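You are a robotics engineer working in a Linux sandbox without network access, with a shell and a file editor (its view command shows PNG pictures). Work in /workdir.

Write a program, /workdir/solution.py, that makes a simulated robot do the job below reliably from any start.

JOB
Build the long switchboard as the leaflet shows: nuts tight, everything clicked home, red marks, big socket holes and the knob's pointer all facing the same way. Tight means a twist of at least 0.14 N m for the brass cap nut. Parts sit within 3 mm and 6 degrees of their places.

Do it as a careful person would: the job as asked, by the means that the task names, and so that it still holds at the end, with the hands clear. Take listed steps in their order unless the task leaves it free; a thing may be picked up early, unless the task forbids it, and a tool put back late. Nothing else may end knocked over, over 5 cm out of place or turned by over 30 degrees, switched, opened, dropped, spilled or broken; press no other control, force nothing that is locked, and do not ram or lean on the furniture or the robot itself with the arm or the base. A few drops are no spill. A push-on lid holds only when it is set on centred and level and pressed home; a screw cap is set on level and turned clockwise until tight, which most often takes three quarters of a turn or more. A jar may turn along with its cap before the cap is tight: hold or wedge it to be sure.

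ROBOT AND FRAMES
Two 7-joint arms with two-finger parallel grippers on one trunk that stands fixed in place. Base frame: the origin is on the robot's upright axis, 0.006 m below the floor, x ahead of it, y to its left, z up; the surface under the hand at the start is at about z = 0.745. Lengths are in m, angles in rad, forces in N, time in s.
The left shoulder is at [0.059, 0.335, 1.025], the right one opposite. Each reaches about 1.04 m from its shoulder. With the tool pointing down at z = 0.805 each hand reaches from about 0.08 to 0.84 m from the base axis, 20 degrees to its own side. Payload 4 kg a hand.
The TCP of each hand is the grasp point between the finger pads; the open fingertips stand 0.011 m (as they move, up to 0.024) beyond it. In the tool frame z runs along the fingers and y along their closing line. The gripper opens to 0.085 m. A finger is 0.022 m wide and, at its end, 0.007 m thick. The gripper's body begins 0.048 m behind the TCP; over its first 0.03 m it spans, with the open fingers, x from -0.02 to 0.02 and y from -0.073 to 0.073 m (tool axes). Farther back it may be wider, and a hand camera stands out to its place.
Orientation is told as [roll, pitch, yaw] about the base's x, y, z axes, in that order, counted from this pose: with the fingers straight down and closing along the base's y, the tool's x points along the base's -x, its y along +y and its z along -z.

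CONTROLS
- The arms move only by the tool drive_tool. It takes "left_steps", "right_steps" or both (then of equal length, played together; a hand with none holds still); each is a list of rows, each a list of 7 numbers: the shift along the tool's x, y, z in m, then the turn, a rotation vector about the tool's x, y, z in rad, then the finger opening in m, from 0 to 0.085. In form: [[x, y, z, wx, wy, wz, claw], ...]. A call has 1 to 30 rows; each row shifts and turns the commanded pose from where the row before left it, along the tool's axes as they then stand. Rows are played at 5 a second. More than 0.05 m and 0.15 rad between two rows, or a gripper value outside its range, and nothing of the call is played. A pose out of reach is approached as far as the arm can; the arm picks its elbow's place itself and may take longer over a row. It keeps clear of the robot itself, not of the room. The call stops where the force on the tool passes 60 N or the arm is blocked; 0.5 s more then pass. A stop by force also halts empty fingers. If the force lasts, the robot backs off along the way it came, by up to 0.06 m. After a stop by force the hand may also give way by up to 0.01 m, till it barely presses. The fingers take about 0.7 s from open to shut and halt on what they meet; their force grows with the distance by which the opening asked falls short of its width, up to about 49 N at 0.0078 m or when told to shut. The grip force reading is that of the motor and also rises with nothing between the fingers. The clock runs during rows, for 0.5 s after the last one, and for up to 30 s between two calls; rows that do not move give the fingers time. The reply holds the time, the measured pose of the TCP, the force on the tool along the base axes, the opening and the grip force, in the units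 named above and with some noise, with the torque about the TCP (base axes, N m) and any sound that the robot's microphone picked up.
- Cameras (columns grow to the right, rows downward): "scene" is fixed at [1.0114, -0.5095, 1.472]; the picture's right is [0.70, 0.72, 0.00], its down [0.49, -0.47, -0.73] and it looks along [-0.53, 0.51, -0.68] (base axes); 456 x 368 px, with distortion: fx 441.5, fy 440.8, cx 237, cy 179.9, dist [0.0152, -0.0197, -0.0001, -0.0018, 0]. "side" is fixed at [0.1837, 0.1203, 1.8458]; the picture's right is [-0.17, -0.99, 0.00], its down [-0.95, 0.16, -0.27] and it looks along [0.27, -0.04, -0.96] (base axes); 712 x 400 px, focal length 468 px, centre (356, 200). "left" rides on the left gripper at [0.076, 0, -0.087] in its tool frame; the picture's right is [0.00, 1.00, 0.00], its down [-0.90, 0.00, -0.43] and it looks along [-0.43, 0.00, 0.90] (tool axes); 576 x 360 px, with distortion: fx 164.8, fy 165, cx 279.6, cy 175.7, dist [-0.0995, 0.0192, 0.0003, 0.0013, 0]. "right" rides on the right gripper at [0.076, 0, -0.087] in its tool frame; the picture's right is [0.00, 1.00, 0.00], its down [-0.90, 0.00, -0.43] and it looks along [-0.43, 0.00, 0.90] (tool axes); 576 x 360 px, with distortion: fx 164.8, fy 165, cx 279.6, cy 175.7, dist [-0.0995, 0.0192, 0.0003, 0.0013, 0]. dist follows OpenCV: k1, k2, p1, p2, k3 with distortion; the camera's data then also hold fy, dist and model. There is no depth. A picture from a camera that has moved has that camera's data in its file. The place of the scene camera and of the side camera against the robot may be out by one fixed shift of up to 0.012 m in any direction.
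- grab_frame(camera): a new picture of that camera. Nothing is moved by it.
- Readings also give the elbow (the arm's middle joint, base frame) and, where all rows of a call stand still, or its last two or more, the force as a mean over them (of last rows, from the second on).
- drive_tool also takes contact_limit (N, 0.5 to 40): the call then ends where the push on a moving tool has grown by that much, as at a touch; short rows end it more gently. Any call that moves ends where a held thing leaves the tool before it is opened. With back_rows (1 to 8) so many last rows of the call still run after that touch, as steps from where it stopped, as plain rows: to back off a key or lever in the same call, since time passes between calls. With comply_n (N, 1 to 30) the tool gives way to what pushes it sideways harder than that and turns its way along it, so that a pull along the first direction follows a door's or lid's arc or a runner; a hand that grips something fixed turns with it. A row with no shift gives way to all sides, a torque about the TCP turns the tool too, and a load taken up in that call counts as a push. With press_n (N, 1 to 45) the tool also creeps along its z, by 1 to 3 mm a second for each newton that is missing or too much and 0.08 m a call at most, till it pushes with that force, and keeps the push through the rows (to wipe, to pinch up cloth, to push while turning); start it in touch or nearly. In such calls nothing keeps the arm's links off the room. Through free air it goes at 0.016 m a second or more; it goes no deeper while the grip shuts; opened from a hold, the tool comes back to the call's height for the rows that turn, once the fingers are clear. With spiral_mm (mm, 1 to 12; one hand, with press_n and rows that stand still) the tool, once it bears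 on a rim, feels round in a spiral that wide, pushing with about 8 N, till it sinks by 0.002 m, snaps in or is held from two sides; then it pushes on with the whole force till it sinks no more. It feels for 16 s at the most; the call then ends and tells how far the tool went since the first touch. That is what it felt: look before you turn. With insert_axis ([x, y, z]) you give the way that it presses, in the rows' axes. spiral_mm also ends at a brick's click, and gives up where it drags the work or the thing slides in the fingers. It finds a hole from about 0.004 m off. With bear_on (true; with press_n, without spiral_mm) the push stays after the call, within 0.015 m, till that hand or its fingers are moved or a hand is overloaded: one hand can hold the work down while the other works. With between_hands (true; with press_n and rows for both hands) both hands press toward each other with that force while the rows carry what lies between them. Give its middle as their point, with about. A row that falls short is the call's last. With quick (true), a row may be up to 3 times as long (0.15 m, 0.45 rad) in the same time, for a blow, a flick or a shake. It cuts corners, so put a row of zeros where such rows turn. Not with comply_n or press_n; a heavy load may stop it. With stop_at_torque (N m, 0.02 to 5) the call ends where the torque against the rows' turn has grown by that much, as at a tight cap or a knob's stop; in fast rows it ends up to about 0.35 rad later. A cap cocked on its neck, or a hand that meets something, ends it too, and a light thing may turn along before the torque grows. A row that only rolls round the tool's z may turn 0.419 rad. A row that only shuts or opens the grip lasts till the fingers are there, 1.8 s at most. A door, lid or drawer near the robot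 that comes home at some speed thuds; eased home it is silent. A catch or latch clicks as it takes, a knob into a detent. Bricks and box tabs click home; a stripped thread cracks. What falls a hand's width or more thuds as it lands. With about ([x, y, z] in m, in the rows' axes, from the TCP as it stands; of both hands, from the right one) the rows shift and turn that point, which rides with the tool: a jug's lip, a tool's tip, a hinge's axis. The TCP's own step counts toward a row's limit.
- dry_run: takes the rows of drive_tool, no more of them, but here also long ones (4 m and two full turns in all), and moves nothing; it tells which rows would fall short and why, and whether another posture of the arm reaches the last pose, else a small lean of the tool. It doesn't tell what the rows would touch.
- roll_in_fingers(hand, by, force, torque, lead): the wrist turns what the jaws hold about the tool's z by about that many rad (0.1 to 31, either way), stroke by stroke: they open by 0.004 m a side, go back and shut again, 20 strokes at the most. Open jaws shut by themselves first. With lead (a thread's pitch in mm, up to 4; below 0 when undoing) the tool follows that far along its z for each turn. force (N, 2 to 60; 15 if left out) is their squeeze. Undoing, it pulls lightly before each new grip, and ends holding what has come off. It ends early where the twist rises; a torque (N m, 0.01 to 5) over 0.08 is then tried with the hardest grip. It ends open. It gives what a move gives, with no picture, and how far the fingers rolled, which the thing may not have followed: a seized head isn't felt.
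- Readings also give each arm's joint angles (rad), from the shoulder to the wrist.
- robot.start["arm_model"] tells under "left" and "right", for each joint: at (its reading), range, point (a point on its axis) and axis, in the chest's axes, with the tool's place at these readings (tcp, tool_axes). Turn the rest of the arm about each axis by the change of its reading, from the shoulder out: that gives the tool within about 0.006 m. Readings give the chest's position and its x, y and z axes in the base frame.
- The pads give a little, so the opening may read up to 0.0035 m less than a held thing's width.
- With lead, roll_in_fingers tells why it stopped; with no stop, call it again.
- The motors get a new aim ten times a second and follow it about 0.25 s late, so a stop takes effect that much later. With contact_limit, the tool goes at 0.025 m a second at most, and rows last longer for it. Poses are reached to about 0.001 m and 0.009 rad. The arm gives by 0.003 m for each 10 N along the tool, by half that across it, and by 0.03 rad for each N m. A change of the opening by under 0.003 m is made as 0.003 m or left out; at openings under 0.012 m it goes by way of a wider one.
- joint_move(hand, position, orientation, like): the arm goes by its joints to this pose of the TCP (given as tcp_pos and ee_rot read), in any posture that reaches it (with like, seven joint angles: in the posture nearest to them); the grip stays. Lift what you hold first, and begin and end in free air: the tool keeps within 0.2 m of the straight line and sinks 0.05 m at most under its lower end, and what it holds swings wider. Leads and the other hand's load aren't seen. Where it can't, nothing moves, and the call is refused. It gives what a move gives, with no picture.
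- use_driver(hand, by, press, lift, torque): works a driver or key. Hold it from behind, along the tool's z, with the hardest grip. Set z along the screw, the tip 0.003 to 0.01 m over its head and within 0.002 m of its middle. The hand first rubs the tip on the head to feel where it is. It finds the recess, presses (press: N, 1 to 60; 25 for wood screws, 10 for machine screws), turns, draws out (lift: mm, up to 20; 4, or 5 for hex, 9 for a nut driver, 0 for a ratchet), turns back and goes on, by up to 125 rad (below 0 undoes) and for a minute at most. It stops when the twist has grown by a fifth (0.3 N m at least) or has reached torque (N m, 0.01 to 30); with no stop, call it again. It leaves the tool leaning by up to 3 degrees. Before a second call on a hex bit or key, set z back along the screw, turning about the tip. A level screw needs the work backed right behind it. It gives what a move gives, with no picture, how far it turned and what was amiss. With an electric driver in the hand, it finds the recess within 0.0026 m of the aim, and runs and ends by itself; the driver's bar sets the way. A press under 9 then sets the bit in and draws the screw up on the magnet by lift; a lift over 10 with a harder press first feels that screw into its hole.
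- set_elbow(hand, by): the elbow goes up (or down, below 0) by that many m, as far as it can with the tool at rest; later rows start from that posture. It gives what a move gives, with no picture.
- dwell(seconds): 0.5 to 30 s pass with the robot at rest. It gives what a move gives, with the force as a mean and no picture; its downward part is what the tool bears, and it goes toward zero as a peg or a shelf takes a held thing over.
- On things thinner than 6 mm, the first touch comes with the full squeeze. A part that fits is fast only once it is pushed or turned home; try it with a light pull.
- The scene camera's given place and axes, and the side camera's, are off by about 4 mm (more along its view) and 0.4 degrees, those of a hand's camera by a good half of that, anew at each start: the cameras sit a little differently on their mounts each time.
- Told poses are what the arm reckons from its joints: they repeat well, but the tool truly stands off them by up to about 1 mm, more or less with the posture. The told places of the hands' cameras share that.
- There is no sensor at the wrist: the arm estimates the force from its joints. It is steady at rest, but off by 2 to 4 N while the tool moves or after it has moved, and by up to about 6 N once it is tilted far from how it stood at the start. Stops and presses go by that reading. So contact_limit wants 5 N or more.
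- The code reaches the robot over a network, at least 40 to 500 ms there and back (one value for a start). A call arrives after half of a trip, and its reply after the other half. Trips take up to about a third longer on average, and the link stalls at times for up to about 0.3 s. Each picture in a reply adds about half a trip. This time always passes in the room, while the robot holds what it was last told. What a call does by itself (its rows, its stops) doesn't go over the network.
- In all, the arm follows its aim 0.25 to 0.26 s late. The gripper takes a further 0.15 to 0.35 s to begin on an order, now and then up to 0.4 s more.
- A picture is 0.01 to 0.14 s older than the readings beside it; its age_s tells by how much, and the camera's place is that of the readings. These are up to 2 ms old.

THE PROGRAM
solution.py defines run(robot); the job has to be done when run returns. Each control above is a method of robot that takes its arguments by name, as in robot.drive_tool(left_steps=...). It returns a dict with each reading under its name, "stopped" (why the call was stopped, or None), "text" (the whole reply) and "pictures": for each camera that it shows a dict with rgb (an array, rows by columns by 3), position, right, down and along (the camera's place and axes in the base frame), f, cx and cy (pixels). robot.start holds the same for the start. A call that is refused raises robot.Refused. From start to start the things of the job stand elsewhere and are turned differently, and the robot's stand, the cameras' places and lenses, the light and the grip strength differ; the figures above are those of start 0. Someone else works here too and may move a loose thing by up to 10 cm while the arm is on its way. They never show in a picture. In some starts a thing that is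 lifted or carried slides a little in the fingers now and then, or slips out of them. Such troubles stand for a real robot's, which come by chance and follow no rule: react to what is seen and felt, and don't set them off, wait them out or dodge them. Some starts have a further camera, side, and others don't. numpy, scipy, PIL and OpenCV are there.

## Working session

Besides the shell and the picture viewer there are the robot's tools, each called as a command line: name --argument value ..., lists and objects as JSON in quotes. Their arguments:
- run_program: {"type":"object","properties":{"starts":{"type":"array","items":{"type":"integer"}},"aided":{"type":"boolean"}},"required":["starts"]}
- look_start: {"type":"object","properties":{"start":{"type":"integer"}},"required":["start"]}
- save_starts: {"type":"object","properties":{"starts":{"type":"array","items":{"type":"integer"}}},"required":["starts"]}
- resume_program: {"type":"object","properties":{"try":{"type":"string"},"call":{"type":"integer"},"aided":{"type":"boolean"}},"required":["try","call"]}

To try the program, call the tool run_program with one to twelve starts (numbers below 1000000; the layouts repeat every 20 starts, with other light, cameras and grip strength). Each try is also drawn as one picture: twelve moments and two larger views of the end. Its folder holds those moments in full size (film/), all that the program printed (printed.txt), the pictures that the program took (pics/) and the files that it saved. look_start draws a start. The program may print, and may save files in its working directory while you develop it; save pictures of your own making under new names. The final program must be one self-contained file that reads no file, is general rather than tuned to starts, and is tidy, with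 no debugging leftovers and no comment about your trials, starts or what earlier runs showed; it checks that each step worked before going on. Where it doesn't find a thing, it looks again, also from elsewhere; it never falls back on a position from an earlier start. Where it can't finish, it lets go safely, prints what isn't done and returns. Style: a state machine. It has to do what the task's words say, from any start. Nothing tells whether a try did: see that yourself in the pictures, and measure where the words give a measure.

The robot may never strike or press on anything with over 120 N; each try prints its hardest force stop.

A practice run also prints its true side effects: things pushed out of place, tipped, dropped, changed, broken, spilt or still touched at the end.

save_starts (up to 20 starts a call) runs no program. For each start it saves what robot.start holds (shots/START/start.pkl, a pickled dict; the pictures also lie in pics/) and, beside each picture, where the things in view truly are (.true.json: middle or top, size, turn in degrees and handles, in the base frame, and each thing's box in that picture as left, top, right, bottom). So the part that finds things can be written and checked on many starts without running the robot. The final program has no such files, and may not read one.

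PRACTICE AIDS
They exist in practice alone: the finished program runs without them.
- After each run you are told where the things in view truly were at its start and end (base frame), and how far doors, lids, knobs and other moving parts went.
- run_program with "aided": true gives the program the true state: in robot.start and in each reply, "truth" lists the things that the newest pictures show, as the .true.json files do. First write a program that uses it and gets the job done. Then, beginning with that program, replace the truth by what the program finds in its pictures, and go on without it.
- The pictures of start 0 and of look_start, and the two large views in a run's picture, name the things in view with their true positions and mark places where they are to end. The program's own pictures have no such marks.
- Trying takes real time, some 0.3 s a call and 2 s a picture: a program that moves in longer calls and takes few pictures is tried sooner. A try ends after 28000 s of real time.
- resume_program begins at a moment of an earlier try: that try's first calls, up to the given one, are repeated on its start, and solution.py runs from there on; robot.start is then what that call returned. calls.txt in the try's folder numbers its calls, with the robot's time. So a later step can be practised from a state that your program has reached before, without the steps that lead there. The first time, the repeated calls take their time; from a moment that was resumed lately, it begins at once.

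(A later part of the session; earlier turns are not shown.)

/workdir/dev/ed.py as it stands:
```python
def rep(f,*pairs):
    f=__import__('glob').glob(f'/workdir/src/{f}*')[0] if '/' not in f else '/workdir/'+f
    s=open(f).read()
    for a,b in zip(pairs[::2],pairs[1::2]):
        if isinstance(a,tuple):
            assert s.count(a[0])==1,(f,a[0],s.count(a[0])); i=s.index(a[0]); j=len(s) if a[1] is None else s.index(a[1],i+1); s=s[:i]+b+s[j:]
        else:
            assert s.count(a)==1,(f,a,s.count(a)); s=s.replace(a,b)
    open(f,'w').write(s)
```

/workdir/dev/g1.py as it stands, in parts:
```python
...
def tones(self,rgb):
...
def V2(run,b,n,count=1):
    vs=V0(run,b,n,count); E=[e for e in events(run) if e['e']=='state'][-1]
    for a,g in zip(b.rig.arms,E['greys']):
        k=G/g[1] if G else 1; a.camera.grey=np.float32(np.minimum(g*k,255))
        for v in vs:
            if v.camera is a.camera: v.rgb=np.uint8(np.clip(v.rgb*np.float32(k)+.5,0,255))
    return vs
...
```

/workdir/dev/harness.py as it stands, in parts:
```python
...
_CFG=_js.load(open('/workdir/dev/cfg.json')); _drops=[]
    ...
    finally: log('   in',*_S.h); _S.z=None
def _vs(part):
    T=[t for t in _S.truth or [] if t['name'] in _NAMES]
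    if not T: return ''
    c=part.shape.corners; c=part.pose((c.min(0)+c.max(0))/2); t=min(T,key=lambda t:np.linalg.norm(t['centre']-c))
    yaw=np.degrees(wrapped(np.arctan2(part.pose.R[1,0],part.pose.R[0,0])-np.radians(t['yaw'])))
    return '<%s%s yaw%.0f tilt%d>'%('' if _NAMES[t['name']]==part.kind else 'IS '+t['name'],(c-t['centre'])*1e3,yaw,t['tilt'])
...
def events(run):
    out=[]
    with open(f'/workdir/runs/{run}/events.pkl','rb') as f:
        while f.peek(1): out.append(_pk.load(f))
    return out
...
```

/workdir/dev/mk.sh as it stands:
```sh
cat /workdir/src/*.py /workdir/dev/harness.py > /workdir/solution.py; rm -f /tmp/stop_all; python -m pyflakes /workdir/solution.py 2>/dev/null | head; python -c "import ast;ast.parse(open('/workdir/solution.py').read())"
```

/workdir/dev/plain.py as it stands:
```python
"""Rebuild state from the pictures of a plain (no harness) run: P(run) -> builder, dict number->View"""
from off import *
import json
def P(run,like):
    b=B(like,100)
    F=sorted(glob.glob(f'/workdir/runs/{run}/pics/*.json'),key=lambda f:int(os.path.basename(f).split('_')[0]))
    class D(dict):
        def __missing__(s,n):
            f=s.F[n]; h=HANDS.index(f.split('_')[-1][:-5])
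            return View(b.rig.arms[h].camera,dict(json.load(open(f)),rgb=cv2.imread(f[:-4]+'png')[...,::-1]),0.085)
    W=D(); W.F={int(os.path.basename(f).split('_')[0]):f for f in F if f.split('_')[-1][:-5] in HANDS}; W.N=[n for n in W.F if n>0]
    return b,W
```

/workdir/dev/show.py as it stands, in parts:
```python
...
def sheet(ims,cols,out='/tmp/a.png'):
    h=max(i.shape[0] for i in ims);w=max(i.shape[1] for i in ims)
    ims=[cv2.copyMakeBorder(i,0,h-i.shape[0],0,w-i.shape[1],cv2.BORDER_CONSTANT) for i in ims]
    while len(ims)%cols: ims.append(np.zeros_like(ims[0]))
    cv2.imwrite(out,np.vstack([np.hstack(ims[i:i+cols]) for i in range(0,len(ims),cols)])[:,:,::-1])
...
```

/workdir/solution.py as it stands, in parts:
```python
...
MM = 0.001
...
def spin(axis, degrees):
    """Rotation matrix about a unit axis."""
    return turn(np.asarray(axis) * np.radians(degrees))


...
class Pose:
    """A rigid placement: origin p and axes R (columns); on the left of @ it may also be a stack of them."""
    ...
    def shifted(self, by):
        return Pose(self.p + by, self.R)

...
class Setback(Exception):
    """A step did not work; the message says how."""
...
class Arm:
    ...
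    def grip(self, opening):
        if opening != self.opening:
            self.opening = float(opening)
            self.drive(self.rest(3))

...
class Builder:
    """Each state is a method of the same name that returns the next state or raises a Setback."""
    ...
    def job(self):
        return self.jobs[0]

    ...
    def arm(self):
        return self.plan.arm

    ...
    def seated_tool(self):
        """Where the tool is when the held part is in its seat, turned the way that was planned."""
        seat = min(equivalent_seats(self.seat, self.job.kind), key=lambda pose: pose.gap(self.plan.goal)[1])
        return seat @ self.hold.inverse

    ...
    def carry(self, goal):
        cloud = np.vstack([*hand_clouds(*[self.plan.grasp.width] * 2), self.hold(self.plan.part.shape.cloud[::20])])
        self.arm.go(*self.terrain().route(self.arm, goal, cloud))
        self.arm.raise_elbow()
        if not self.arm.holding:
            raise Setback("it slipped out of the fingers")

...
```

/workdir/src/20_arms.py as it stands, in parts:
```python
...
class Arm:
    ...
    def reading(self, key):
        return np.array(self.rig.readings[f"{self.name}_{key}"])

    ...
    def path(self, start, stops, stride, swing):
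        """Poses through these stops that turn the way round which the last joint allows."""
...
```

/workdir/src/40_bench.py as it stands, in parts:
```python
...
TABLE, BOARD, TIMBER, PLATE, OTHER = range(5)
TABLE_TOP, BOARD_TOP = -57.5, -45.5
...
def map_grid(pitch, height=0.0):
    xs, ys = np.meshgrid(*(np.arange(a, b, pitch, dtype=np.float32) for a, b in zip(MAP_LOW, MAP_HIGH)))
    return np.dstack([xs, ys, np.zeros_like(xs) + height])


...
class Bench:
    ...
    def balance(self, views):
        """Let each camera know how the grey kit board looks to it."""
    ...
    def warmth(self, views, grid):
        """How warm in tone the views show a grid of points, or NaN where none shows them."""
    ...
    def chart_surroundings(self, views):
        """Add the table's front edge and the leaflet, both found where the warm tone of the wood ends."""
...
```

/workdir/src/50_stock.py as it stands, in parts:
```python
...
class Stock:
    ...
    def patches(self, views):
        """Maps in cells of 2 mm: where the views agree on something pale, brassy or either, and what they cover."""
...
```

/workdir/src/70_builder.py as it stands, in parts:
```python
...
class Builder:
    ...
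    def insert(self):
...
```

```bash
cd /workdir && cat > dev/g2.py <<'E'
import sys; sys.argv=['',sys.argv[1],'src']
from g1 import *
ims=[]
for run in('025_start49','025_start54','025_start57'):
    n=[e for e in events(run) if e['e']=='state' and e['state']=='SURVEY'][0]['n']; b=B(run,n); vs=V2(run,b,n,18)
    b.bench.balance(vs); b.bench.chart_surroundings(vs); pale,brassy,either,cov,_=b.stock.patches(vs); print([a.camera.grey for a in b.rig.arms])
    m=np.uint8(np.dstack([pale*255,brassy*255,(b.bench.surface[::2,::2]==OTHER)*160]))[::-1]
    ims+=[vs[13].rgb,m]
sheet(ims,2)
E
python dev/g2.py 180
```

```text
[array([180., 181., 179.], dtype=float32), array([172., 180., 172.], dtype=float32)]
[array([183., 179., 167.], dtype=float32), array([183., 180., 168.], dtype=float32)]
[array([187., 180., 189.], dtype=float32), array([178., 180., 171.], dtype=float32)]
```

View /tmp/a.png

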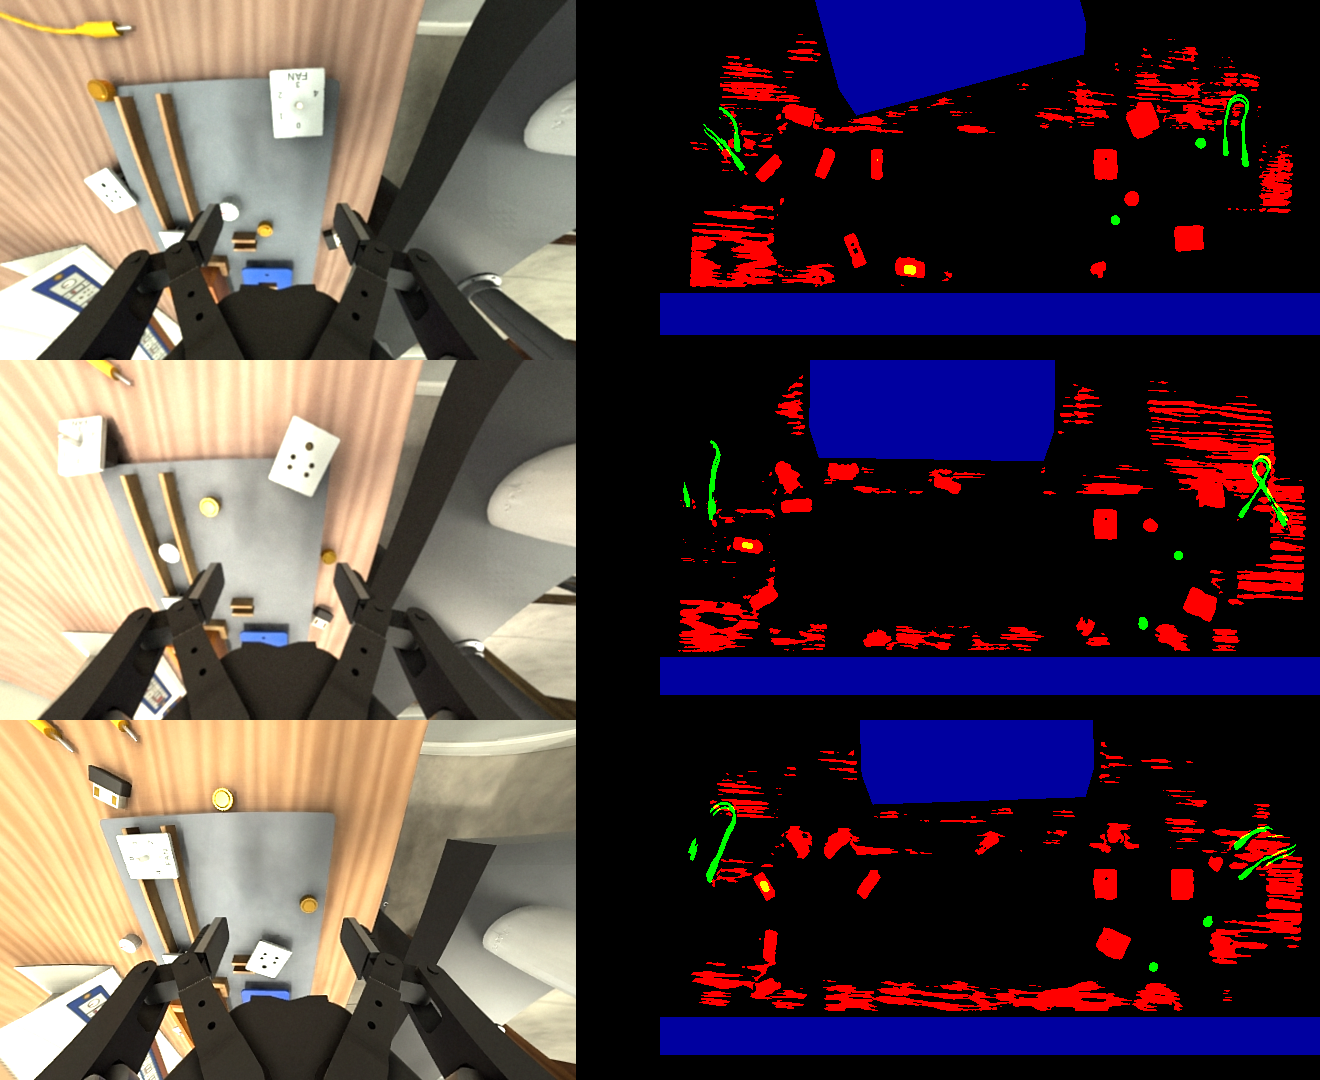

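```bash
cd /workdir && python - <<'E'
import sys; sys.path.insert(0,'dev')
from ed import rep
rep('10','return green, (red + green) / 2 - blue - 0.04, red - green','return green, (red + green) / 2 - blue - 0.04, tones[..., 0] - tones[..., 1]')
E
python dev/s1.py | tail -16 | awk '{print $1,$(NF-12),$(NF-11),$(NF-10)}' >/dev/null; python dev/g1.py 180 src s 025; python dev/g1.py 180 src l
```

```text
025_start41 miss0 reads14 15s nuts [343, 318] extra [] []
025_start43 miss0 reads19 18s nuts [521, 435] extra [] []
025_start45 miss0 reads15 15s nuts [443, 353] extra [] []
025_start47 miss0 reads14 15s nuts [423, 395] extra [] []
025_start48 miss0 reads16 16s nuts [370, 423] extra [] []
025_start49 miss0 reads14 15s nuts [434, 388] extra [] []
025_start50 miss7 reads8 9s nuts [498, 425] extra [] ['switch t54@[-347.   91.]->carrier t89 d452', 'switch t0@[-356.    1.]->carrier t89 d409', 'switch t0@[-206.   80.]->carrier t89 d349', 'switch t0@[-261.    0.]->carrier t89 d331', 'switch t0@[-329. -106.]-
025_start53 miss0 reads14 15s nuts [403, 292] extra [] []
025_start54 miss0 reads14 15s nuts [367, 399] extra [] []
025_start55 miss0 reads15 16s nuts [471, 370] extra [] []
025_start57 miss0 reads14 14s nuts [308, 421] extra [] []
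025_start59 miss0 reads14 14s nuts [388, 432] extra [] ['switch t0@[-333.   99.]->holder t148 d3', 'holder t24@[-214. -202.]->switch t23 d4']
180.0 src 150 bad 4 {'switch': 1392, 'lamp': 1390, 'holder': 1505, 'socket': 2733, 'fan': 2531, 'knob': 720, 'nut': 423, 'carrier': 799}
   nut t90 307/314 d2 y-0 t0 | switch t70 574/472 d2 y-4 t-14 | holder t79 733/727 d7 y1 t76 | switch t70 1032/801 d1 y179 t0
```

```bash
cd /workdir && python dev/s1.py | tail -16 | sed -E "s/\[.*\]\), / /; s/\{.*('socket': [0-9]+).*/\1/" | tr '\n' ';'; echo; python dev/g1.py 58 src s 025; python dev/g1.py 58 src l
```

```text
358  0) 'socket': 2589;386  0) 'socket': 2759;425  0) 'socket': 2746;457  65) 'socket': 1147;506  65) 'socket': 1038;533  0) 'socket': 2705;549  0) 'socket': 2762;579  65) 'socket': 1046;598  65) 'socket': 979;635  0) 'socket': 2776;667  0) 'socket': 2704;701  0) 'socket': 2391;720  0) 'socket': 2548;751  170) 'socket': 1186;877  65) 'socket': 1249;888  65) 'socket': 882;
025_start41 miss0 reads14 13s nuts [322, 257] extra [] []
025_start43 miss0 reads15 13s nuts [525, 418] extra [] []
025_start45 miss0 reads14 13s nuts [458, 327] extra [] []
025_start47 miss0 reads14 13s nuts [438, 392] extra [] []
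025_start48 miss0 reads15 13s nuts [374, 387] extra [] []
025_start49 miss0 reads14 13s nuts [428, 389] extra [] []
025_start50 miss0 reads14 12s nuts [507, 413] extra [] []
025_start53 miss0 reads14 13s nuts [353, 255] extra [] []
025_start54 miss0 reads14 12s nuts [376, 359] extra [] []
025_start55 miss0 reads14 12s nuts [496, 347] extra [] []
025_start57 miss0 reads14 11s nuts [340, 397] extra [] []
025_start59 miss0 reads14 12s nuts [391, 400] extra [] []
58.0 src 150 bad 5 {'switch': 1413, 'lamp': 1381, 'holder': 1562, 'socket': 2704, 'fan': 2585, 'knob': 814, 'nut': 428, 'carrier': 797}
   switch t70 557/540 d1 y179 t-31 | holder t79 741/810 d7 y-2 t74 | switch t10 1060/1062 d1 y1 t12 | switch t70 1060/782 d1 y-179 t0 | switch t70 713/700 d1 y-2 t-27
```

```bash
cd /workdir && cat > dev/g2.py <<'E'
import sys; sys.argv=['','180','src']
import g1
from g1 import *
ims=[]
for run,G in(('025_start50',0),('025_start50',180),('025_start43',180)):
    g1.G=G
    n=[e for e in events(run) if e['e']=='state' and e['state']=='SURVEY'][0]['n']; b=B(run,n); vs=V2(run,b,n,18)
    b.bench.balance(vs); w=b.bench.warmth(vs,map_grid(4,TABLE_TOP)); u=np.nanmedian(w[b.bench.surface[::4,::4]==TABLE]); b.bench.chart_surroundings(vs); pale,brassy,either,cov,_=b.stock.patches(vs); print([a.camera.grey for a in b.rig.arms],u)
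    m=np.uint8(np.dstack([pale*255,brassy*255,(b.bench.surface[::2,::2]==OTHER)*160]))[::-2,::2]
    ims+=[vs[4].rgb[::2,::2],np.uint8(np.clip(np.nan_to_num(w/u)*170,0,255))[::-1,:,None].repeat(3,2),m]
sheet(ims,3)
E
python dev/g2.py
```

```text
[array([94., 77., 70.], dtype=float32), array([88., 88., 93.], dtype=float32)] 0.4839665591716766
[array([220., 180., 164.], dtype=float32), array([180., 180., 190.], dtype=float32)] 0.48966668398714686
[array([184., 179., 164.], dtype=float32), array([184., 180., 180.], dtype=float32)] 0.6257297645973166
```

View /tmp/a.png

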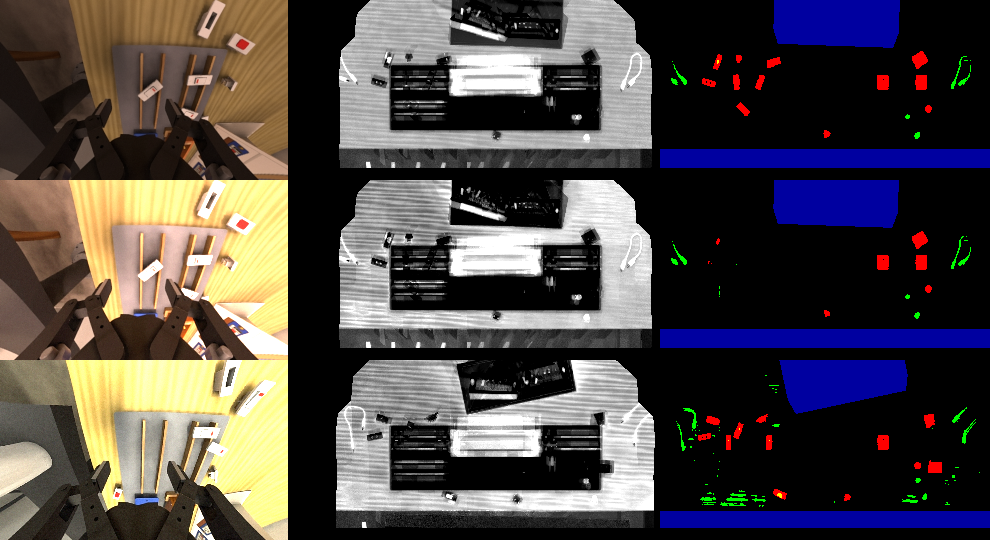

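```bash
cd /workdir && python - <<'E'
import sys; sys.path.insert(0,'dev')
from ed import rep
rep('10','''        return green, (red + green) / 2 - blue - 0.04, tones[..., 0] - tones[..., 1]''','''        redness = tones[..., 0] - tones[..., 1], red - green
        return green, (red + green) / 2 - blue - 0.04, np.maximum(np.minimum(*redness), np.maximum(*redness).clip(max=0))''',
'''the top of each channel is stretched up to the tone of white.
''','''the top of each channel is stretched up to the tone of white,
        and the redness is the most neutral one between the plain and the stretched reading.
''')
rep('10','''        redness = tones[..., 0] - tones[..., 1], red - green
        return green, (red + green) / 2 - blue - 0.04, np.maximum(np.minimum(*redness), np.maximum(*redness).clip(max=0))''','''        readings = tones[..., 0] - tones[..., 1], red - green
        redness = np.clip(np.float32(0), np.minimum(*readings), np.maximum(*readings))
        return green, (red + green) / 2 - blue - 0.04, redness''')
E
python dev/g1.py 180 src s 025 | cut -c1-150;  python dev/g1.py 180 src s 023 | cut -c1-150; python dev/g1.py 180 src l
```

```text
025_start41 miss0 reads14 16s nuts [343, 318] extra [] []
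025_start43 miss0 reads19 18s nuts [521, 435] extra [] []
025_start45 miss0 reads15 16s nuts [443, 353] extra [] []
025_start47 miss0 reads14 15s nuts [423, 395] extra [] []
025_start48 miss0 reads16 18s nuts [370, 423] extra [] []
025_start49 miss0 reads14 16s nuts [434, 388] extra [] []
025_start50 miss0 reads14 15s nuts [498, 425] extra [] []
025_start53 miss0 reads14 16s nuts [403, 292] extra [] []
025_start54 miss0 reads14 15s nuts [367, 399] extra [] []
025_start55 miss0 reads15 16s nuts [471, 370] extra [] []
025_start57 miss0 reads14 15s nuts [308, 421] extra [] []
025_start59 miss0 reads14 15s nuts [388, 432] extra [] ['switch t0@[-333.   99.]->holder t148 d3', 'holder t24@[-214. -202.]->switch t23 d4']
023_start20 miss0 reads14 16s nuts [412, 326] extra [] []
023_start26 miss0 reads15 16s nuts [409, 330] extra [] []
023_start30 miss0 reads14 15s nuts [500, 418] extra [] []
023_start31 miss0 reads15 16s nuts [390, 419] extra [] []
023_start32 miss0 reads14 15s nuts [452, 461] extra [] []
023_start34 miss3 reads28 29s nuts [] extra [('socket', 1068, -550, -97), ('holder', 576, -475, -106), ('socket', 972, -575, -39), ('holder', 546, -43
023_start35 miss3 reads25 26s nuts [] extra [('switch', 576, -300, 143), ('switch', 666, -394, 114), ('switch', 388, -144, 81), ('holder', 354, -541, 
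023_start36 miss3 reads26 29s nuts [] extra [('lamp', 461, -401, 133), ('holder', 616, -278, 94), ('holder', 352, -513, 126), ('lamp', 477, -457, 76),
023_start37 miss0 reads21 20s nuts [372, 435] extra [] []
023_start38 miss0 reads18 20s nuts [358, 438] extra [] []
023_start39 miss0 reads14 17s nuts [432, 414] extra [] []
023_start5 miss0 reads19 21s nuts [447, 357] extra [('holder', 289, -128, 80)] []
Still running in the background as job /tmp/bash_jobs.1000/4ed5bc73de45 (pid 17559).
```

```bash
cd /workdir && python dev/g1.py 0 src s 025 046 | cut -c1-150; python dev/g1.py 0 src l;  python dev/g1.py 155 src l
```

```text
025_start41 miss0 reads14 20s nuts [350, 278] extra [] []
025_start43 miss0 reads15 19s nuts [535, 429] extra [] []
025_start45 miss0 reads14 20s nuts [456, 337] extra [] []
025_start47 miss0 reads14 20s nuts [441, 402] extra [] []
025_start48 miss0 reads15 19s nuts [395, 404] extra [] []
025_start49 miss0 reads14 19s nuts [436, 406] extra [] []
025_start50 miss0 reads14 18s nuts [508, 416] extra [] []
025_start53 miss0 reads14 16s nuts [372, 263] extra [] []
025_start54 miss0 reads14 19s nuts [380, 392] extra [] ['switch t70@[-228. -227.]->switch t38 d3']
025_start55 miss0 reads14 17s nuts [499, 354] extra [] []
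025_start57 miss0 reads14 16s nuts [343, 414] extra [] []
025_start59 miss0 reads14 17s nuts [410, 410] extra [] []
046_start231 miss0 reads15 18s nuts [429, 416] extra [] []
046_start234 miss0 reads14 16s nuts [272, 321] extra [] []
0.0 src 150 bad 2 {'switch': 1414, 'lamp': 1383, 'holder': 1562, 'socket': 2716, 'fan': 2603, 'knob': 798, 'nut': 437, 'carrier': 796}
   switch t70 607/515 d2 y-4 t-14 | switch t70 1052/771 d1 y-179 t0
Still running in the background as job /tmp/bash_jobs.1000/643ba9013d5d (pid 17603).
```

```bash
cd /workdir && tail -2 /tmp/bash_jobs.1000/4ed5bc73de45/stdout; sleep 45; tail -2 /tmp/bash_jobs.1000/643ba9013d5d/stdout; python - <<'E'
import sys; sys.path.insert(0,'dev')
from ed import rep
rep('dev/harness.py','def _vs(part):','''_ins=Builder.insert
def _ins2(b):
    f=_CFG.get('fling',{}).get(_os.getcwd().split('start')[-1])
    if f and b.job.kind=='plate':
        dx,dy,yaw=f.pop(0); t=b.seated_tool.shifted(b.bench.box.R@[dx*MM,dy*MM,.03]); b.carry(Pose(t.p,spin(Z,yaw)@t.R))
        b.arm.grip(min(b.arm.width+.012,.085)); b.arm.grip(0); raise Setback('dropped on purpose %s'%[dx,dy,yaw])
    return _ins(b)
Builder.insert=_ins2
def _vs(part):''')
E
echo '{"drop":{},"until":"nut","fling":{"31":[[0,15,0]],"22":[[10,35,3]],"23":[[-15,60,-4]],"28":[[0,20,0]],"25":[[5,-20,2],[0,25,0]],"34":[[-10,-50,-5],[20,45,0]],"37":[[0,-85,3],[0,8,0]],"29":[[12,0,0],[0,-8,6]]}}' > dev/cfg.json; sh dev/mk.sh
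```

```text
180.0 src 150 bad 3 {'switch': 1391, 'lamp': 1390, 'holder': 1505, 'socket': 2733, 'fan': 2531, 'knob': 688, 'nut': 423, 'carrier': 799}
   nut t90 307/314 d2 y-0 t0 | switch t70 574/472 d2 y-4 t-14 | holder t79 733/727 d7 y1 t76
0.0 src 150 bad 2 {'switch': 1414, 'lamp': 1383, 'holder': 1562, 'socket': 2716, 'fan': 2603, 'knob': 798, 'nut': 437, 'carrier': 796}
   switch t70 607/515 d2 y-4 t-14 | switch t70 1052/771 d1 y-179 t0
```

run_program --starts '[31,22,23,28,25,34,37,29]' --aided true

```text
start 31: the program ran to its end; ended at 231 s after 132 calls; force stops 0; side effects: none; picture: runs/047_start31/film.png
truly, at the start (base frame, m): long cover plate middle [0.579, 0.08, 0.767], turned -86.0 degrees; brass cap nut middle [0.764, -0.179, 0.759], turned 160.0 degrees; brass cap nut middle [0.657, -0.217, 0.759], turned -179.0 degrees; clip-in socket middle [0.701, -0.139, 0.765], turned -86.0 degrees; clip-in socket middle [0.545, -0.305, 0.763], turned 29.0 degrees; clip-in switch middle [0.662, 0.466, 0.766], turned -86.0 degrees; clip-in switch middle [0.669, 0.313, 0.766], turned -25.0 degrees; clip-in switch middle [0.666, 0.392, 0.766], turned 98.0 degrees; clip-in switch middle [0.751, 0.451, 0.75], turned 30.0 degrees; clip-in switch middle [0.496, 0.228, 0.764], turned 24.0 degrees; fuse holder middle [0.46, 0.433, 0.751], turned 53.0 degrees; pilot lamp module middle [0.538, 0.526, 0.753], turned 2.0 degrees; fan speed module middle [0.626, -0.301, 0.769], turned 39.0 degrees; fuse carrier middle [0.513, -0.049, 0.759], turned 134.0 degrees; fan speed knob middle [0.615, -0.186, 0.76], turned -175.0 degrees; switchboard kit board middle [0.627, 0.083, 0.755], turned -86.0 degrees
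truly, at the end (base frame, m): long cover plate middle [0.686, 0.086, 0.798], turned -86.0 degrees; brass cap nut middle [0.764, -0.179, 0.759], turned 160.0 degrees; brass cap nut middle [0.657, -0.217, 0.759], turned -179.0 degrees; clip-in socket middle [0.701, -0.139, 0.765], turned -86.0 degrees; clip-in socket middle [0.545, -0.305, 0.763], turned 29.0 degrees; clip-in switch middle [0.662, 0.466, 0.766], turned -86.0 degrees; clip-in switch middle [0.669, 0.313, 0.766], turned -25.0 degrees; clip-in switch middle [0.666, 0.392, 0.766], turned 98.0 degrees; clip-in switch middle [0.751, 0.451, 0.75], turned 30.0 degrees; clip-in switch middle [0.496, 0.228, 0.764], turned 24.0 degrees; fuse holder middle [0.46, 0.433, 0.751], turned 53.0 degrees; pilot lamp module middle [0.538, 0.526, 0.753], turned 2.0 degrees; fan speed module middle [0.626, -0.301, 0.769], turned 39.0 degrees; fuse carrier middle [0.513, -0.049, 0.759], turned 135.0 degrees; fan speed knob middle [0.569, -0.134, 0.76], turned -177.0 degrees; long varnished back box middle [0.686, 0.086, 0.781], turned -86.0 degrees
plate at +0 mm, INSERT: dropped on purpose [0, 15, 0]

start 22: the program ran to its end; ended at 243 s after 128 calls; force stops 0; side effects: none; picture: runs/047_start22/film.png
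truly, at the start (base frame, m): long cover plate middle [0.442, -0.035, 0.77], turned -86.0 degrees; brass cap nut middle [0.669, -0.278, 0.749], turned 149.0 degrees; brass cap nut middle [0.669, -0.341, 0.749], turned -121.0 degrees; clip-in socket middle [0.571, -0.26, 0.767], turned -86.0 degrees; clip-in socket middle [0.629, -0.436, 0.766], turned 166.0 degrees; clip-in switch middle [0.523, 0.366, 0.768], turned -86.0 degrees; clip-in switch middle [0.625, 0.254, 0.754], turned 82.0 degrees; clip-in switch middle [0.531, 0.257, 0.768], turned -86.0 degrees; clip-in switch middle [0.611, 0.32, 0.754], turned 108.0 degrees; clip-in switch middle [0.508, 0.434, 0.754], turned -12.0 degrees; fuse holder middle [0.348, 0.34, 0.765], turned -65.0 degrees; pilot lamp module middle [0.365, 0.268, 0.766], turned 164.0 degrees; fan speed module middle [0.524, -0.417, 0.771], turned -108.0 degrees; fuse carrier middle [0.359, -0.189, 0.749], turned -79.0 degrees; fan speed knob middle [0.483, -0.319, 0.762], turned -9.0 degrees; long varnished back box middle [0.553, -0.026, 0.784], turned -86.0 degrees
truly, at the end (base frame, m): long cover plate middle [0.553, -0.027, 0.802], turned -86.0 degrees; brass cap nut middle [0.669, -0.278, 0.749], turned 149.0 degrees; brass cap nut middle [0.669, -0.341, 0.749], turned -121.0 degrees; clip-in socket middle [0.571, -0.26, 0.767], turned -86.0 degrees; clip-in socket middle [0.629, -0.436, 0.766], turned 166.0 degrees; clip-in switch middle [0.523, 0.366, 0.768], turned -86.0 degrees; clip-in switch middle [0.625, 0.254, 0.754], turned 82.0 degrees; clip-in switch middle [0.531, 0.257, 0.768], turned -86.0 degrees; clip-in switch middle [0.611, 0.32, 0.754], turned 108.0 degrees; clip-in switch middle [0.508, 0.434, 0.754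], turned -12.0 degrees; fuse holder middle [0.348, 0.34, 0.765], turned -65.0 degrees; pilot lamp module middle [0.365, 0.268, 0.766], turned 164.0 degrees; fan speed module middle [0.524, -0.417, 0.771], turned -108.0 degrees; fuse carrier middle [0.359, -0.189, 0.749], turned -79.0 degrees; fan speed knob middle [0.483, -0.319, 0.762], turned -9.0 degrees; long varnished back box middle [0.553, -0.026, 0.784], turned -86.0 degrees
plate at +0 mm, INSERT: dropped on purpose [10, 35, 3]

start 23: the program ran to its end; ended at 385 s after 275 calls; force stops 0; side effects: none; picture: runs/047_start23/film.png
truly, at the start (base frame, m): long cover plate middle [0.393, 0.05, 0.771], turned -88.0 degrees; brass cap nut middle [0.302, -0.331, 0.752], turned 56.0 degrees; brass cap nut middle [0.365, -0.302, 0.763], turned -136.0 degrees; clip-in socket middle [0.504, -0.166, 0.768], turned -88.0 degrees; clip-in socket middle [0.587, -0.341, 0.761], turned 104.0 degrees; clip-in switch middle [0.485, 0.421, 0.769], turned -88.0 degrees; clip-in switch middle [0.528, 0.386, 0.768], turned -109.0 degrees; clip-in switch middle [0.578, 0.296, 0.754], turned 27.0 degrees; clip-in switch middle [0.49, 0.267, 0.769], turned -88.0 degrees; clip-in switch middle [0.565, 0.483, 0.756], turned -14.0 degrees; fuse holder middle [0.504, 0.513, 0.755], turned -166.0 degrees; pilot lamp module middle [0.297, 0.22, 0.756], turned 162.0 degrees; fan speed module middle [0.416, -0.368, 0.761], turned -2.0 degrees; fuse carrier middle [0.29, -0.034, 0.752], turned 144.0 degrees; fan speed knob middle [0.421, -0.3, 0.764], turned -63.0 degrees; long varnished back box middle [0.497, 0.053, 0.784], turned -88.0 degrees
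truly, at the end (base frame, m): long cover plate middle [0.496, 0.053, 0.801], turned -88.0 degrees; brass cap nut middle [0.302, -0.331, 0.752], turned 56.0 degrees; brass cap nut middle [0.365, -0.302, 0.763], turned -136.0 degrees; clip-in socket middle [0.504, -0.166, 0.768], turned -88.0 degrees; clip-in socket middle [0.587, -0.341, 0.761], turned 104.0 degrees; clip-in switch middle [0.485, 0.421, 0.769], turned -88.0 degrees; clip-in switch middle [0.528, 0.386, 0.768], turned -109.0 degrees; clip-in switch middle [0.578, 0.296, 0.754], turned 27.0 degrees; clip-in switch middle [0.49, 0.267, 0.769], turned -88.0 degrees; clip-in switch middle [0.565, 0.483, 0.756], turned -14.0 degrees; fuse holder middle [0.504, 0.513, 0.755], turned -166.0 degrees; pilot lamp module middle [0.297, 0.22, 0.756], turned 162.0 degrees; fan speed module middle [0.416, -0.368, 0.761], turned -2.0 degrees; fuse carrier middle [0.29, -0.034, 0.752], turned 144.0 degrees; fan speed knob middle [0.421, -0.3, 0.764], turned -63.0 degrees; long varnished back box middle [0.497, 0.054, 0.784], turned -88.0 degrees
plate at +0 mm, CALIBRATE: touch and sight do not agree
plate at +0 mm, CALIBRATE: touch and sight do not agree
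plate at +0 mm, FIND_KIT: the kit is not in sight
plate at +0 mm, INSERT: dropped on purpose [-15, 60, -4]
plate at +0 mm, FASTEN: it does not lie flat on the box
plate at +0 mm, FASTEN: it does not lie flat on the box

start 28: the program ran to its end; ended at 252 s after 128 calls; force stops 0; side effects: none; picture: runs/047_start28/film.png
truly, at the start (base frame, m): long cover plate middle [0.614, -0.009, 0.763], turned -83.0 degrees; brass cap nut middle [0.675, -0.379, 0.755], turned -179.0 degrees; brass cap nut middle [0.697, -0.324, 0.755], turned 43.0 degrees; clip-in socket middle [0.746, -0.218, 0.761], turned -83.0 degrees; clip-in socket middle [0.853, -0.356, 0.747], turned 60.0 degrees; clip-in switch middle [0.765, 0.315, 0.749], turned 96.0 degrees; clip-in switch middle [0.682, 0.324, 0.762], turned 97.0 degrees; clip-in switch middle [0.75, 0.237, 0.76], turned 137.0 degrees; clip-in switch middle [0.763, 0.386, 0.749], turned -177.0 degrees; clip-in switch middle [0.481, 0.417, 0.746], turned -100.0 degrees; fuse holder middle [0.499, 0.206, 0.747], turned -2.0 degrees; pilot lamp module middle [0.617, 0.298, 0.761], turned 25.0 degrees; fan speed module middle [0.763, -0.365, 0.767], turned -83.0 degrees; fuse carrier middle [0.708, -0.43, 0.744], turned -39.0 degrees; fan speed knob middle [0.591, -0.388, 0.756], turned -84.0 degrees; switchboard kit board middle [0.661, -0.003, 0.752], turned -83.0 degrees
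truly, at the end (base frame, m): long cover plate middle [0.72, 0.004, 0.794], turned -83.0 degrees; brass cap nut middle [0.675, -0.379, 0.755], turned -179.0 degrees; brass cap nut middle [0.697, -0.324, 0.755], turned 43.0 degrees; clip-in socket middle [0.746, -0.218, 0.761], turned -83.0 degrees; clip-in socket middle [0.853, -0.356, 0.747], turned 60.0 degrees; clip-in switch middle [0.765, 0.315, 0.749], turned 96.0 degrees; clip-in switch middle [0.682, 0.324, 0.762], turned 97.0 degrees; clip-in switch middle [0.75, 0.237, 0.76], turned 137.0 degrees; clip-in switch middle [0.763, 0.386, 0.749], turned -177.0 degrees; clip-in switch middle [0.481, 0.417, 0.746], turned -100.0 degrees; fuse holder middle [0.499, 0.206, 0.747], turned -2.0 degrees; pilot lamp module middle [0.617, 0.298, 0.761], turned 25.0 degrees; fan speed module middle [0.763, -0.365, 0.767], turned -83.0 degrees; fuse carrier middle [0.708, -0.43, 0.744], turned -39.0 degrees; fan speed knob middle [0.591, -0.388, 0.756], turned -84.0 degrees; long varnished back box middle [0.72, 0.004, 0.777], turned -83.0 degrees
plate at +0 mm, INSERT: dropped on purpose [0, 20, 0]

start 25: the program ran to its end; ended at 236 s after 166 calls; force stops 0; side effects: none; picture: runs/047_start25/film.png
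truly, at the start (base frame, m): long cover plate middle [0.465, 0.073, 0.775], turned -89.0 degrees; brass cap nut middle [0.671, -0.202, 0.755], turned -59.0 degrees; brass cap nut middle [0.574, -0.231, 0.767], turned 4.0 degrees; clip-in socket middle [0.623, -0.143, 0.771], turned -105.0 degrees; clip-in socket middle [0.628, -0.345, 0.759], turned 102.0 degrees; clip-in switch middle [0.563, 0.446, 0.773], turned -89.0 degrees; clip-in switch middle [0.564, 0.395, 0.773], turned 91.0 degrees; clip-in switch middle [0.645, 0.446, 0.76], turned -151.0 degrees; clip-in switch middle [0.619, 0.348, 0.771], turned -119.0 degrees; clip-in switch middle [0.42, 0.379, 0.771], turned -3.0 degrees; fuse holder middle [0.343, 0.222, 0.759], turned 2.0 degrees; pilot lamp module middle [0.452, 0.53, 0.76], turned 11.0 degrees; fan speed module middle [0.452, -0.324, 0.776], turned -27.0 degrees; fuse carrier middle [0.398, -0.149, 0.767], turned -131.0 degrees; fan speed knob middle [0.381, -0.193, 0.761], turned 83.0 degrees; long varnished back box middle [0.57, 0.076, 0.788], turned -89.0 degrees
truly, at the end (base frame, m): long cover plate middle [0.57, 0.075, 0.805], turned -89.0 degrees; brass cap nut middle [0.671, -0.202, 0.755], turned -59.0 degrees; brass cap nut middle [0.574, -0.231, 0.767], turned 4.0 degrees; clip-in socket middle [0.623, -0.143, 0.771], turned -105.0 degrees; clip-in socket middle [0.628, -0.345, 0.759], turned 102.0 degrees; clip-in switch middle [0.563, 0.446, 0.773], turned -89.0 degrees; clip-in switch middle [0.564, 0.395, 0.773], turned 91.0 degrees; clip-in switch middle [0.645, 0.446, 0.76], turned -151.0 degrees; clip-in switch middle [0.619, 0.348, 0.771], turned -119.0 degrees; clip-in switch middle [0.42, 0.379, 0.771], turned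 -3.0 degrees; fuse holder middle [0.343, 0.222, 0.759], turned 2.0 degrees; pilot lamp module middle [0.452, 0.53, 0.76], turned 11.0 degrees; fan speed module middle [0.452, -0.324, 0.776], turned -27.0 degrees; fuse carrier middle [0.398, -0.149, 0.767], turned -129.0 degrees; fan speed knob middle [0.381, -0.193, 0.761], turned 83.0 degrees; long varnished back box middle [0.57, 0.076, 0.788], turned -89.0 degrees
plate at +0 mm, INSERT: dropped on purpose [5, -20, 2]
plate at +0 mm, INSERT: dropped on purpose [0, 25, 0]
plate at +0 mm, PICK: the fingers closed to 0 mm instead of 73 mm

start 34: the program ran to its end; ended at 353 s after 180 calls; force stops 0; side effects: none; picture: runs/047_start34/film.png
truly, at the start (base frame, m): long cover plate middle [0.357, 0.071, 0.763], turned -86.0 degrees; brass cap nut middle [0.291, -0.229, 0.744], turned -134.0 degrees; brass cap nut middle [0.428, -0.288, 0.755], turned -109.0 degrees; clip-in socket middle [0.478, -0.144, 0.76], turned -86.0 degrees; clip-in socket middle [0.341, -0.338, 0.758], turned 161.0 degrees; clip-in switch middle [0.555, 0.37, 0.748], turned 2.0 degrees; clip-in switch middle [0.471, 0.454, 0.76], turned 7.0 degrees; clip-in switch middle [0.527, 0.479, 0.748], turned 125.0 degrees; clip-in switch middle [0.533, 0.165, 0.748], turned 167.0 degrees; clip-in switch middle [0.23, 0.283, 0.746], turned -166.0 degrees; fuse holder middle [0.292, 0.505, 0.747], turned -142.0 degrees; pilot lamp module middle [0.391, 0.543, 0.748], turned -10.0 degrees; fan speed module middle [0.548, -0.342, 0.757], turned 10.0 degrees; fuse carrier middle [0.28, -0.119, 0.749], turned -120.0 degrees; fan speed knob middle [0.482, -0.231, 0.756], turned -131.0 degrees; long varnished back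 box middle [0.463, 0.078, 0.777], turned -86.0 degrees
truly, at the end (base frame, m): long cover plate middle [0.463, 0.078, 0.793], turned -86.0 degrees; brass cap nut middle [0.291, -0.229, 0.744], turned -134.0 degrees; brass cap nut middle [0.428, -0.288, 0.755], turned -109.0 degrees; clip-in socket middle [0.478, -0.144, 0.76], turned -86.0 degrees; clip-in socket middle [0.341, -0.338, 0.758], turned 161.0 degrees; clip-in switch middle [0.555, 0.37, 0.748], turned 2.0 degrees; clip-in switch middle [0.471, 0.454, 0.76], turned 7.0 degrees; clip-in switch middle [0.527, 0.479, 0.748], turned 125.0 degrees; clip-in switch middle [0.533, 0.165, 0.746], turned 179.0 degrees; clip-in switch middle [0.23, 0.283, 0.746], turned -166.0 degrees; fuse holder middle [0.292, 0.505, 0.747], turned -142.0 degrees; pilot lamp module middle [0.391, 0.543, 0.748], turned -10.0 degrees; fan speed module middle [0.548, -0.342, 0.757], turned 9.0 degrees; fuse carrier middle [0.28, -0.119, 0.749], turned -120.0 degrees; fan speed knob middle [0.482, -0.231, 0.756], turned -131.0 degrees; long varnished back box middle [0.463, 0.078, 0.777], turned -86.0 degrees
plate at +0 mm, INSERT: dropped on purpose [-10, -50, -5]
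plate at +0 mm, PICK: the fingers met something on their way in
plate at +0 mm, INSERT: dropped on purpose [20, 45, 0]

start 37: the program ran to its end; ended at 243 s after 165 calls; force stops 0; side effects: none; picture: runs/047_start37/film.png
truly, at the start (base frame, m): long cover plate middle [0.468, -0.098, 0.77], turned -94.0 degrees; brass cap nut middle [0.473, -0.519, 0.75], turned 110.0 degrees; brass cap nut middle [0.394, -0.409, 0.762], turned 53.0 degrees; clip-in socket middle [0.559, -0.328, 0.767], turned -94.0 degrees; clip-in socket middle [0.446, -0.335, 0.765], turned -29.0 degrees; clip-in switch middle [0.59, 0.131, 0.768], turned 52.0 degrees; clip-in switch middle [0.679, 0.261, 0.755], turned 120.0 degrees; clip-in switch middle [0.673, 0.186, 0.755], turned 41.0 degrees; clip-in switch middle [0.652, -0.102, 0.755], turned -149.0 degrees; clip-in switch middle [0.485, 0.328, 0.755], turned 81.0 degrees; fuse holder middle [0.405, 0.34, 0.753], turned -161.0 degrees; pilot lamp module middle [0.599, 0.333, 0.755], turned -63.0 degrees; fan speed module middle [0.55, -0.475, 0.773], turned -94.0 degrees; fuse carrier middle [0.586, -0.542, 0.75], turned 58.0 degrees; fan speed knob middle [0.655, -0.35, 0.751], turned -83.0 degrees; long varnished back box middle [0.574, -0.105, 0.784], turned -94.0 degrees
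truly, at the end (base frame, m): long cover plate middle [0.699, -0.111, 0.745], turned -92.0 degrees; brass cap nut middle [0.473, -0.519, 0.75], turned 110.0 degrees; brass cap nut middle [0.394, -0.409, 0.762], turned 53.0 degrees; clip-in socket middle [0.559, -0.328, 0.767], turned -94.0 degrees; clip-in socket middle [0.446, -0.335, 0.765], turned -29.0 degrees; clip-in switch middle [0.59, 0.131, 0.768], turned 52.0 degrees; clip-in switch middle [0.679, 0.261, 0.755], turned 120.0 degrees; clip-in switch middle [0.673, 0.186, 0.755], turned 41.0 degrees; clip-in switch middle [0.649, -0.106, 0.752], turned 176.0 degrees; clip-in switch middle [0.485, 0.328, 0.755], turned 81.0 degrees; fuse holder middle [0.405, 0.34, 0.753], turned -161.0 degrees; pilot lamp module middle [0.599, 0.333, 0.755], turned -63.0 degrees; fan speed module middle [0.55, -0.475, 0.773], turned -94.0 degrees; fuse carrier middle [0.586, -0.542, 0.75], turned 58.0 degrees; fan speed knob middle [0.655, -0.35, 0.751], turned -83.0 degrees; yellow link plug middle [0.559, -0.594, 0.749], turned 36.0 degrees
plate at +0 mm, INSERT: dropped on purpose [0, -85, 3]
plate at +0 mm, INSERT: dropped on purpose [0, 8, 0]
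plate at +0 mm, LOCATE: there is no way to take it
plate at +0 mm, LOCATE: there is no way to take it
plate at +0 mm, LOCATE: there is no way to take it
plate at +0 mm, LOCATE: there is no way to take it
plate at +0 mm, LOCATE: there is no way to take it
plate at +0 mm, LOCATE: there is no way to take it
Not done: plate at +0 mm, nut at +163 mm, nut at -163 mm, socket at -34 mm, socket at +56 mm, switch at -90 mm, switch at -68 mm, switch at +0 mm, switch at +22 mm, switch at +90 mm, holder at -135 mm, lamp at -112 mm, fan at +124 mm, knob at +124 mm, carrier at -135 mm.

start 29: the program ran to its end; ended at 278 s after 158 calls; force stops 0; side effects: none; picture: runs/047_start29/film.png
truly, at the start (base frame, m): long cover plate middle [0.371, 0.102, 0.763], turned -85.0 degrees; brass cap nut middle [0.394, -0.148, 0.755], turned 42.0 degrees; brass cap nut middle [0.565, -0.302, 0.755], turned 37.0 degrees; clip-in socket middle [0.503, -0.118, 0.76], turned -85.0 degrees; clip-in socket middle [0.598, -0.184, 0.747], turned -153.0 degrees; clip-in switch middle [0.541, 0.503, 0.748], turned 166.0 degrees; clip-in switch middle [0.577, 0.373, 0.748], turned 177.0 degrees; clip-in switch middle [0.45, 0.443, 0.762], turned -106.0 degrees; clip-in switch middle [0.46, 0.339, 0.762], turned -85.0 degrees; clip-in switch middle [0.43, 0.554, 0.748], turned 52.0 degrees; fuse holder middle [0.288, 0.369, 0.759], turned -62.0 degrees; pilot lamp module middle [0.26, 0.253, 0.748], turned 180.0 degrees; fan speed module middle [0.374, -0.301, 0.765], turned 9.0 degrees; fuse carrier middle [0.291, -0.125, 0.743], turned -153.0 degrees; fan speed knob middle [0.44, -0.176, 0.756], turned -72.0 degrees; long varnished back box middle [0.481, 0.113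, 0.778], turned -85.0 degrees
truly, at the end (base frame, m): long cover plate middle [0.482, 0.113, 0.795], turned -85.0 degrees; brass cap nut middle [0.394, -0.148, 0.755], turned 42.0 degrees; brass cap nut middle [0.565, -0.302, 0.755], turned 37.0 degrees; clip-in socket middle [0.503, -0.118, 0.76], turned -85.0 degrees; clip-in socket middle [0.598, -0.184, 0.747], turned -153.0 degrees; clip-in switch middle [0.541, 0.503, 0.748], turned 166.0 degrees; clip-in switch middle [0.577, 0.373, 0.748], turned 177.0 degrees; clip-in switch middle [0.45, 0.443, 0.762], turned -106.0 degrees; clip-in switch middle [0.46, 0.339, 0.762], turned -85.0 degrees; clip-in switch middle [0.43, 0.554, 0.748], turned 52.0 degrees; fuse holder middle [0.288, 0.369, 0.759], turned -62.0 degrees; pilot lamp module middle [0.26, 0.253, 0.748], turned 180.0 degrees; fan speed module middle [0.374, -0.301, 0.765], turned 9.0 degrees; fuse carrier middle [0.291, -0.125, 0.743], turned -153.0 degrees; fan speed knob middle [0.44, -0.176, 0.756], turned -72.0 degrees; long varnished back box middle [0.482, 0.113, 0.778], turned -85.0 degrees
plate at +0 mm, INSERT: dropped on purpose [12, 0, 0]
plate at +0 mm, INSERT: dropped on purpose [0, -8, 6]
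```

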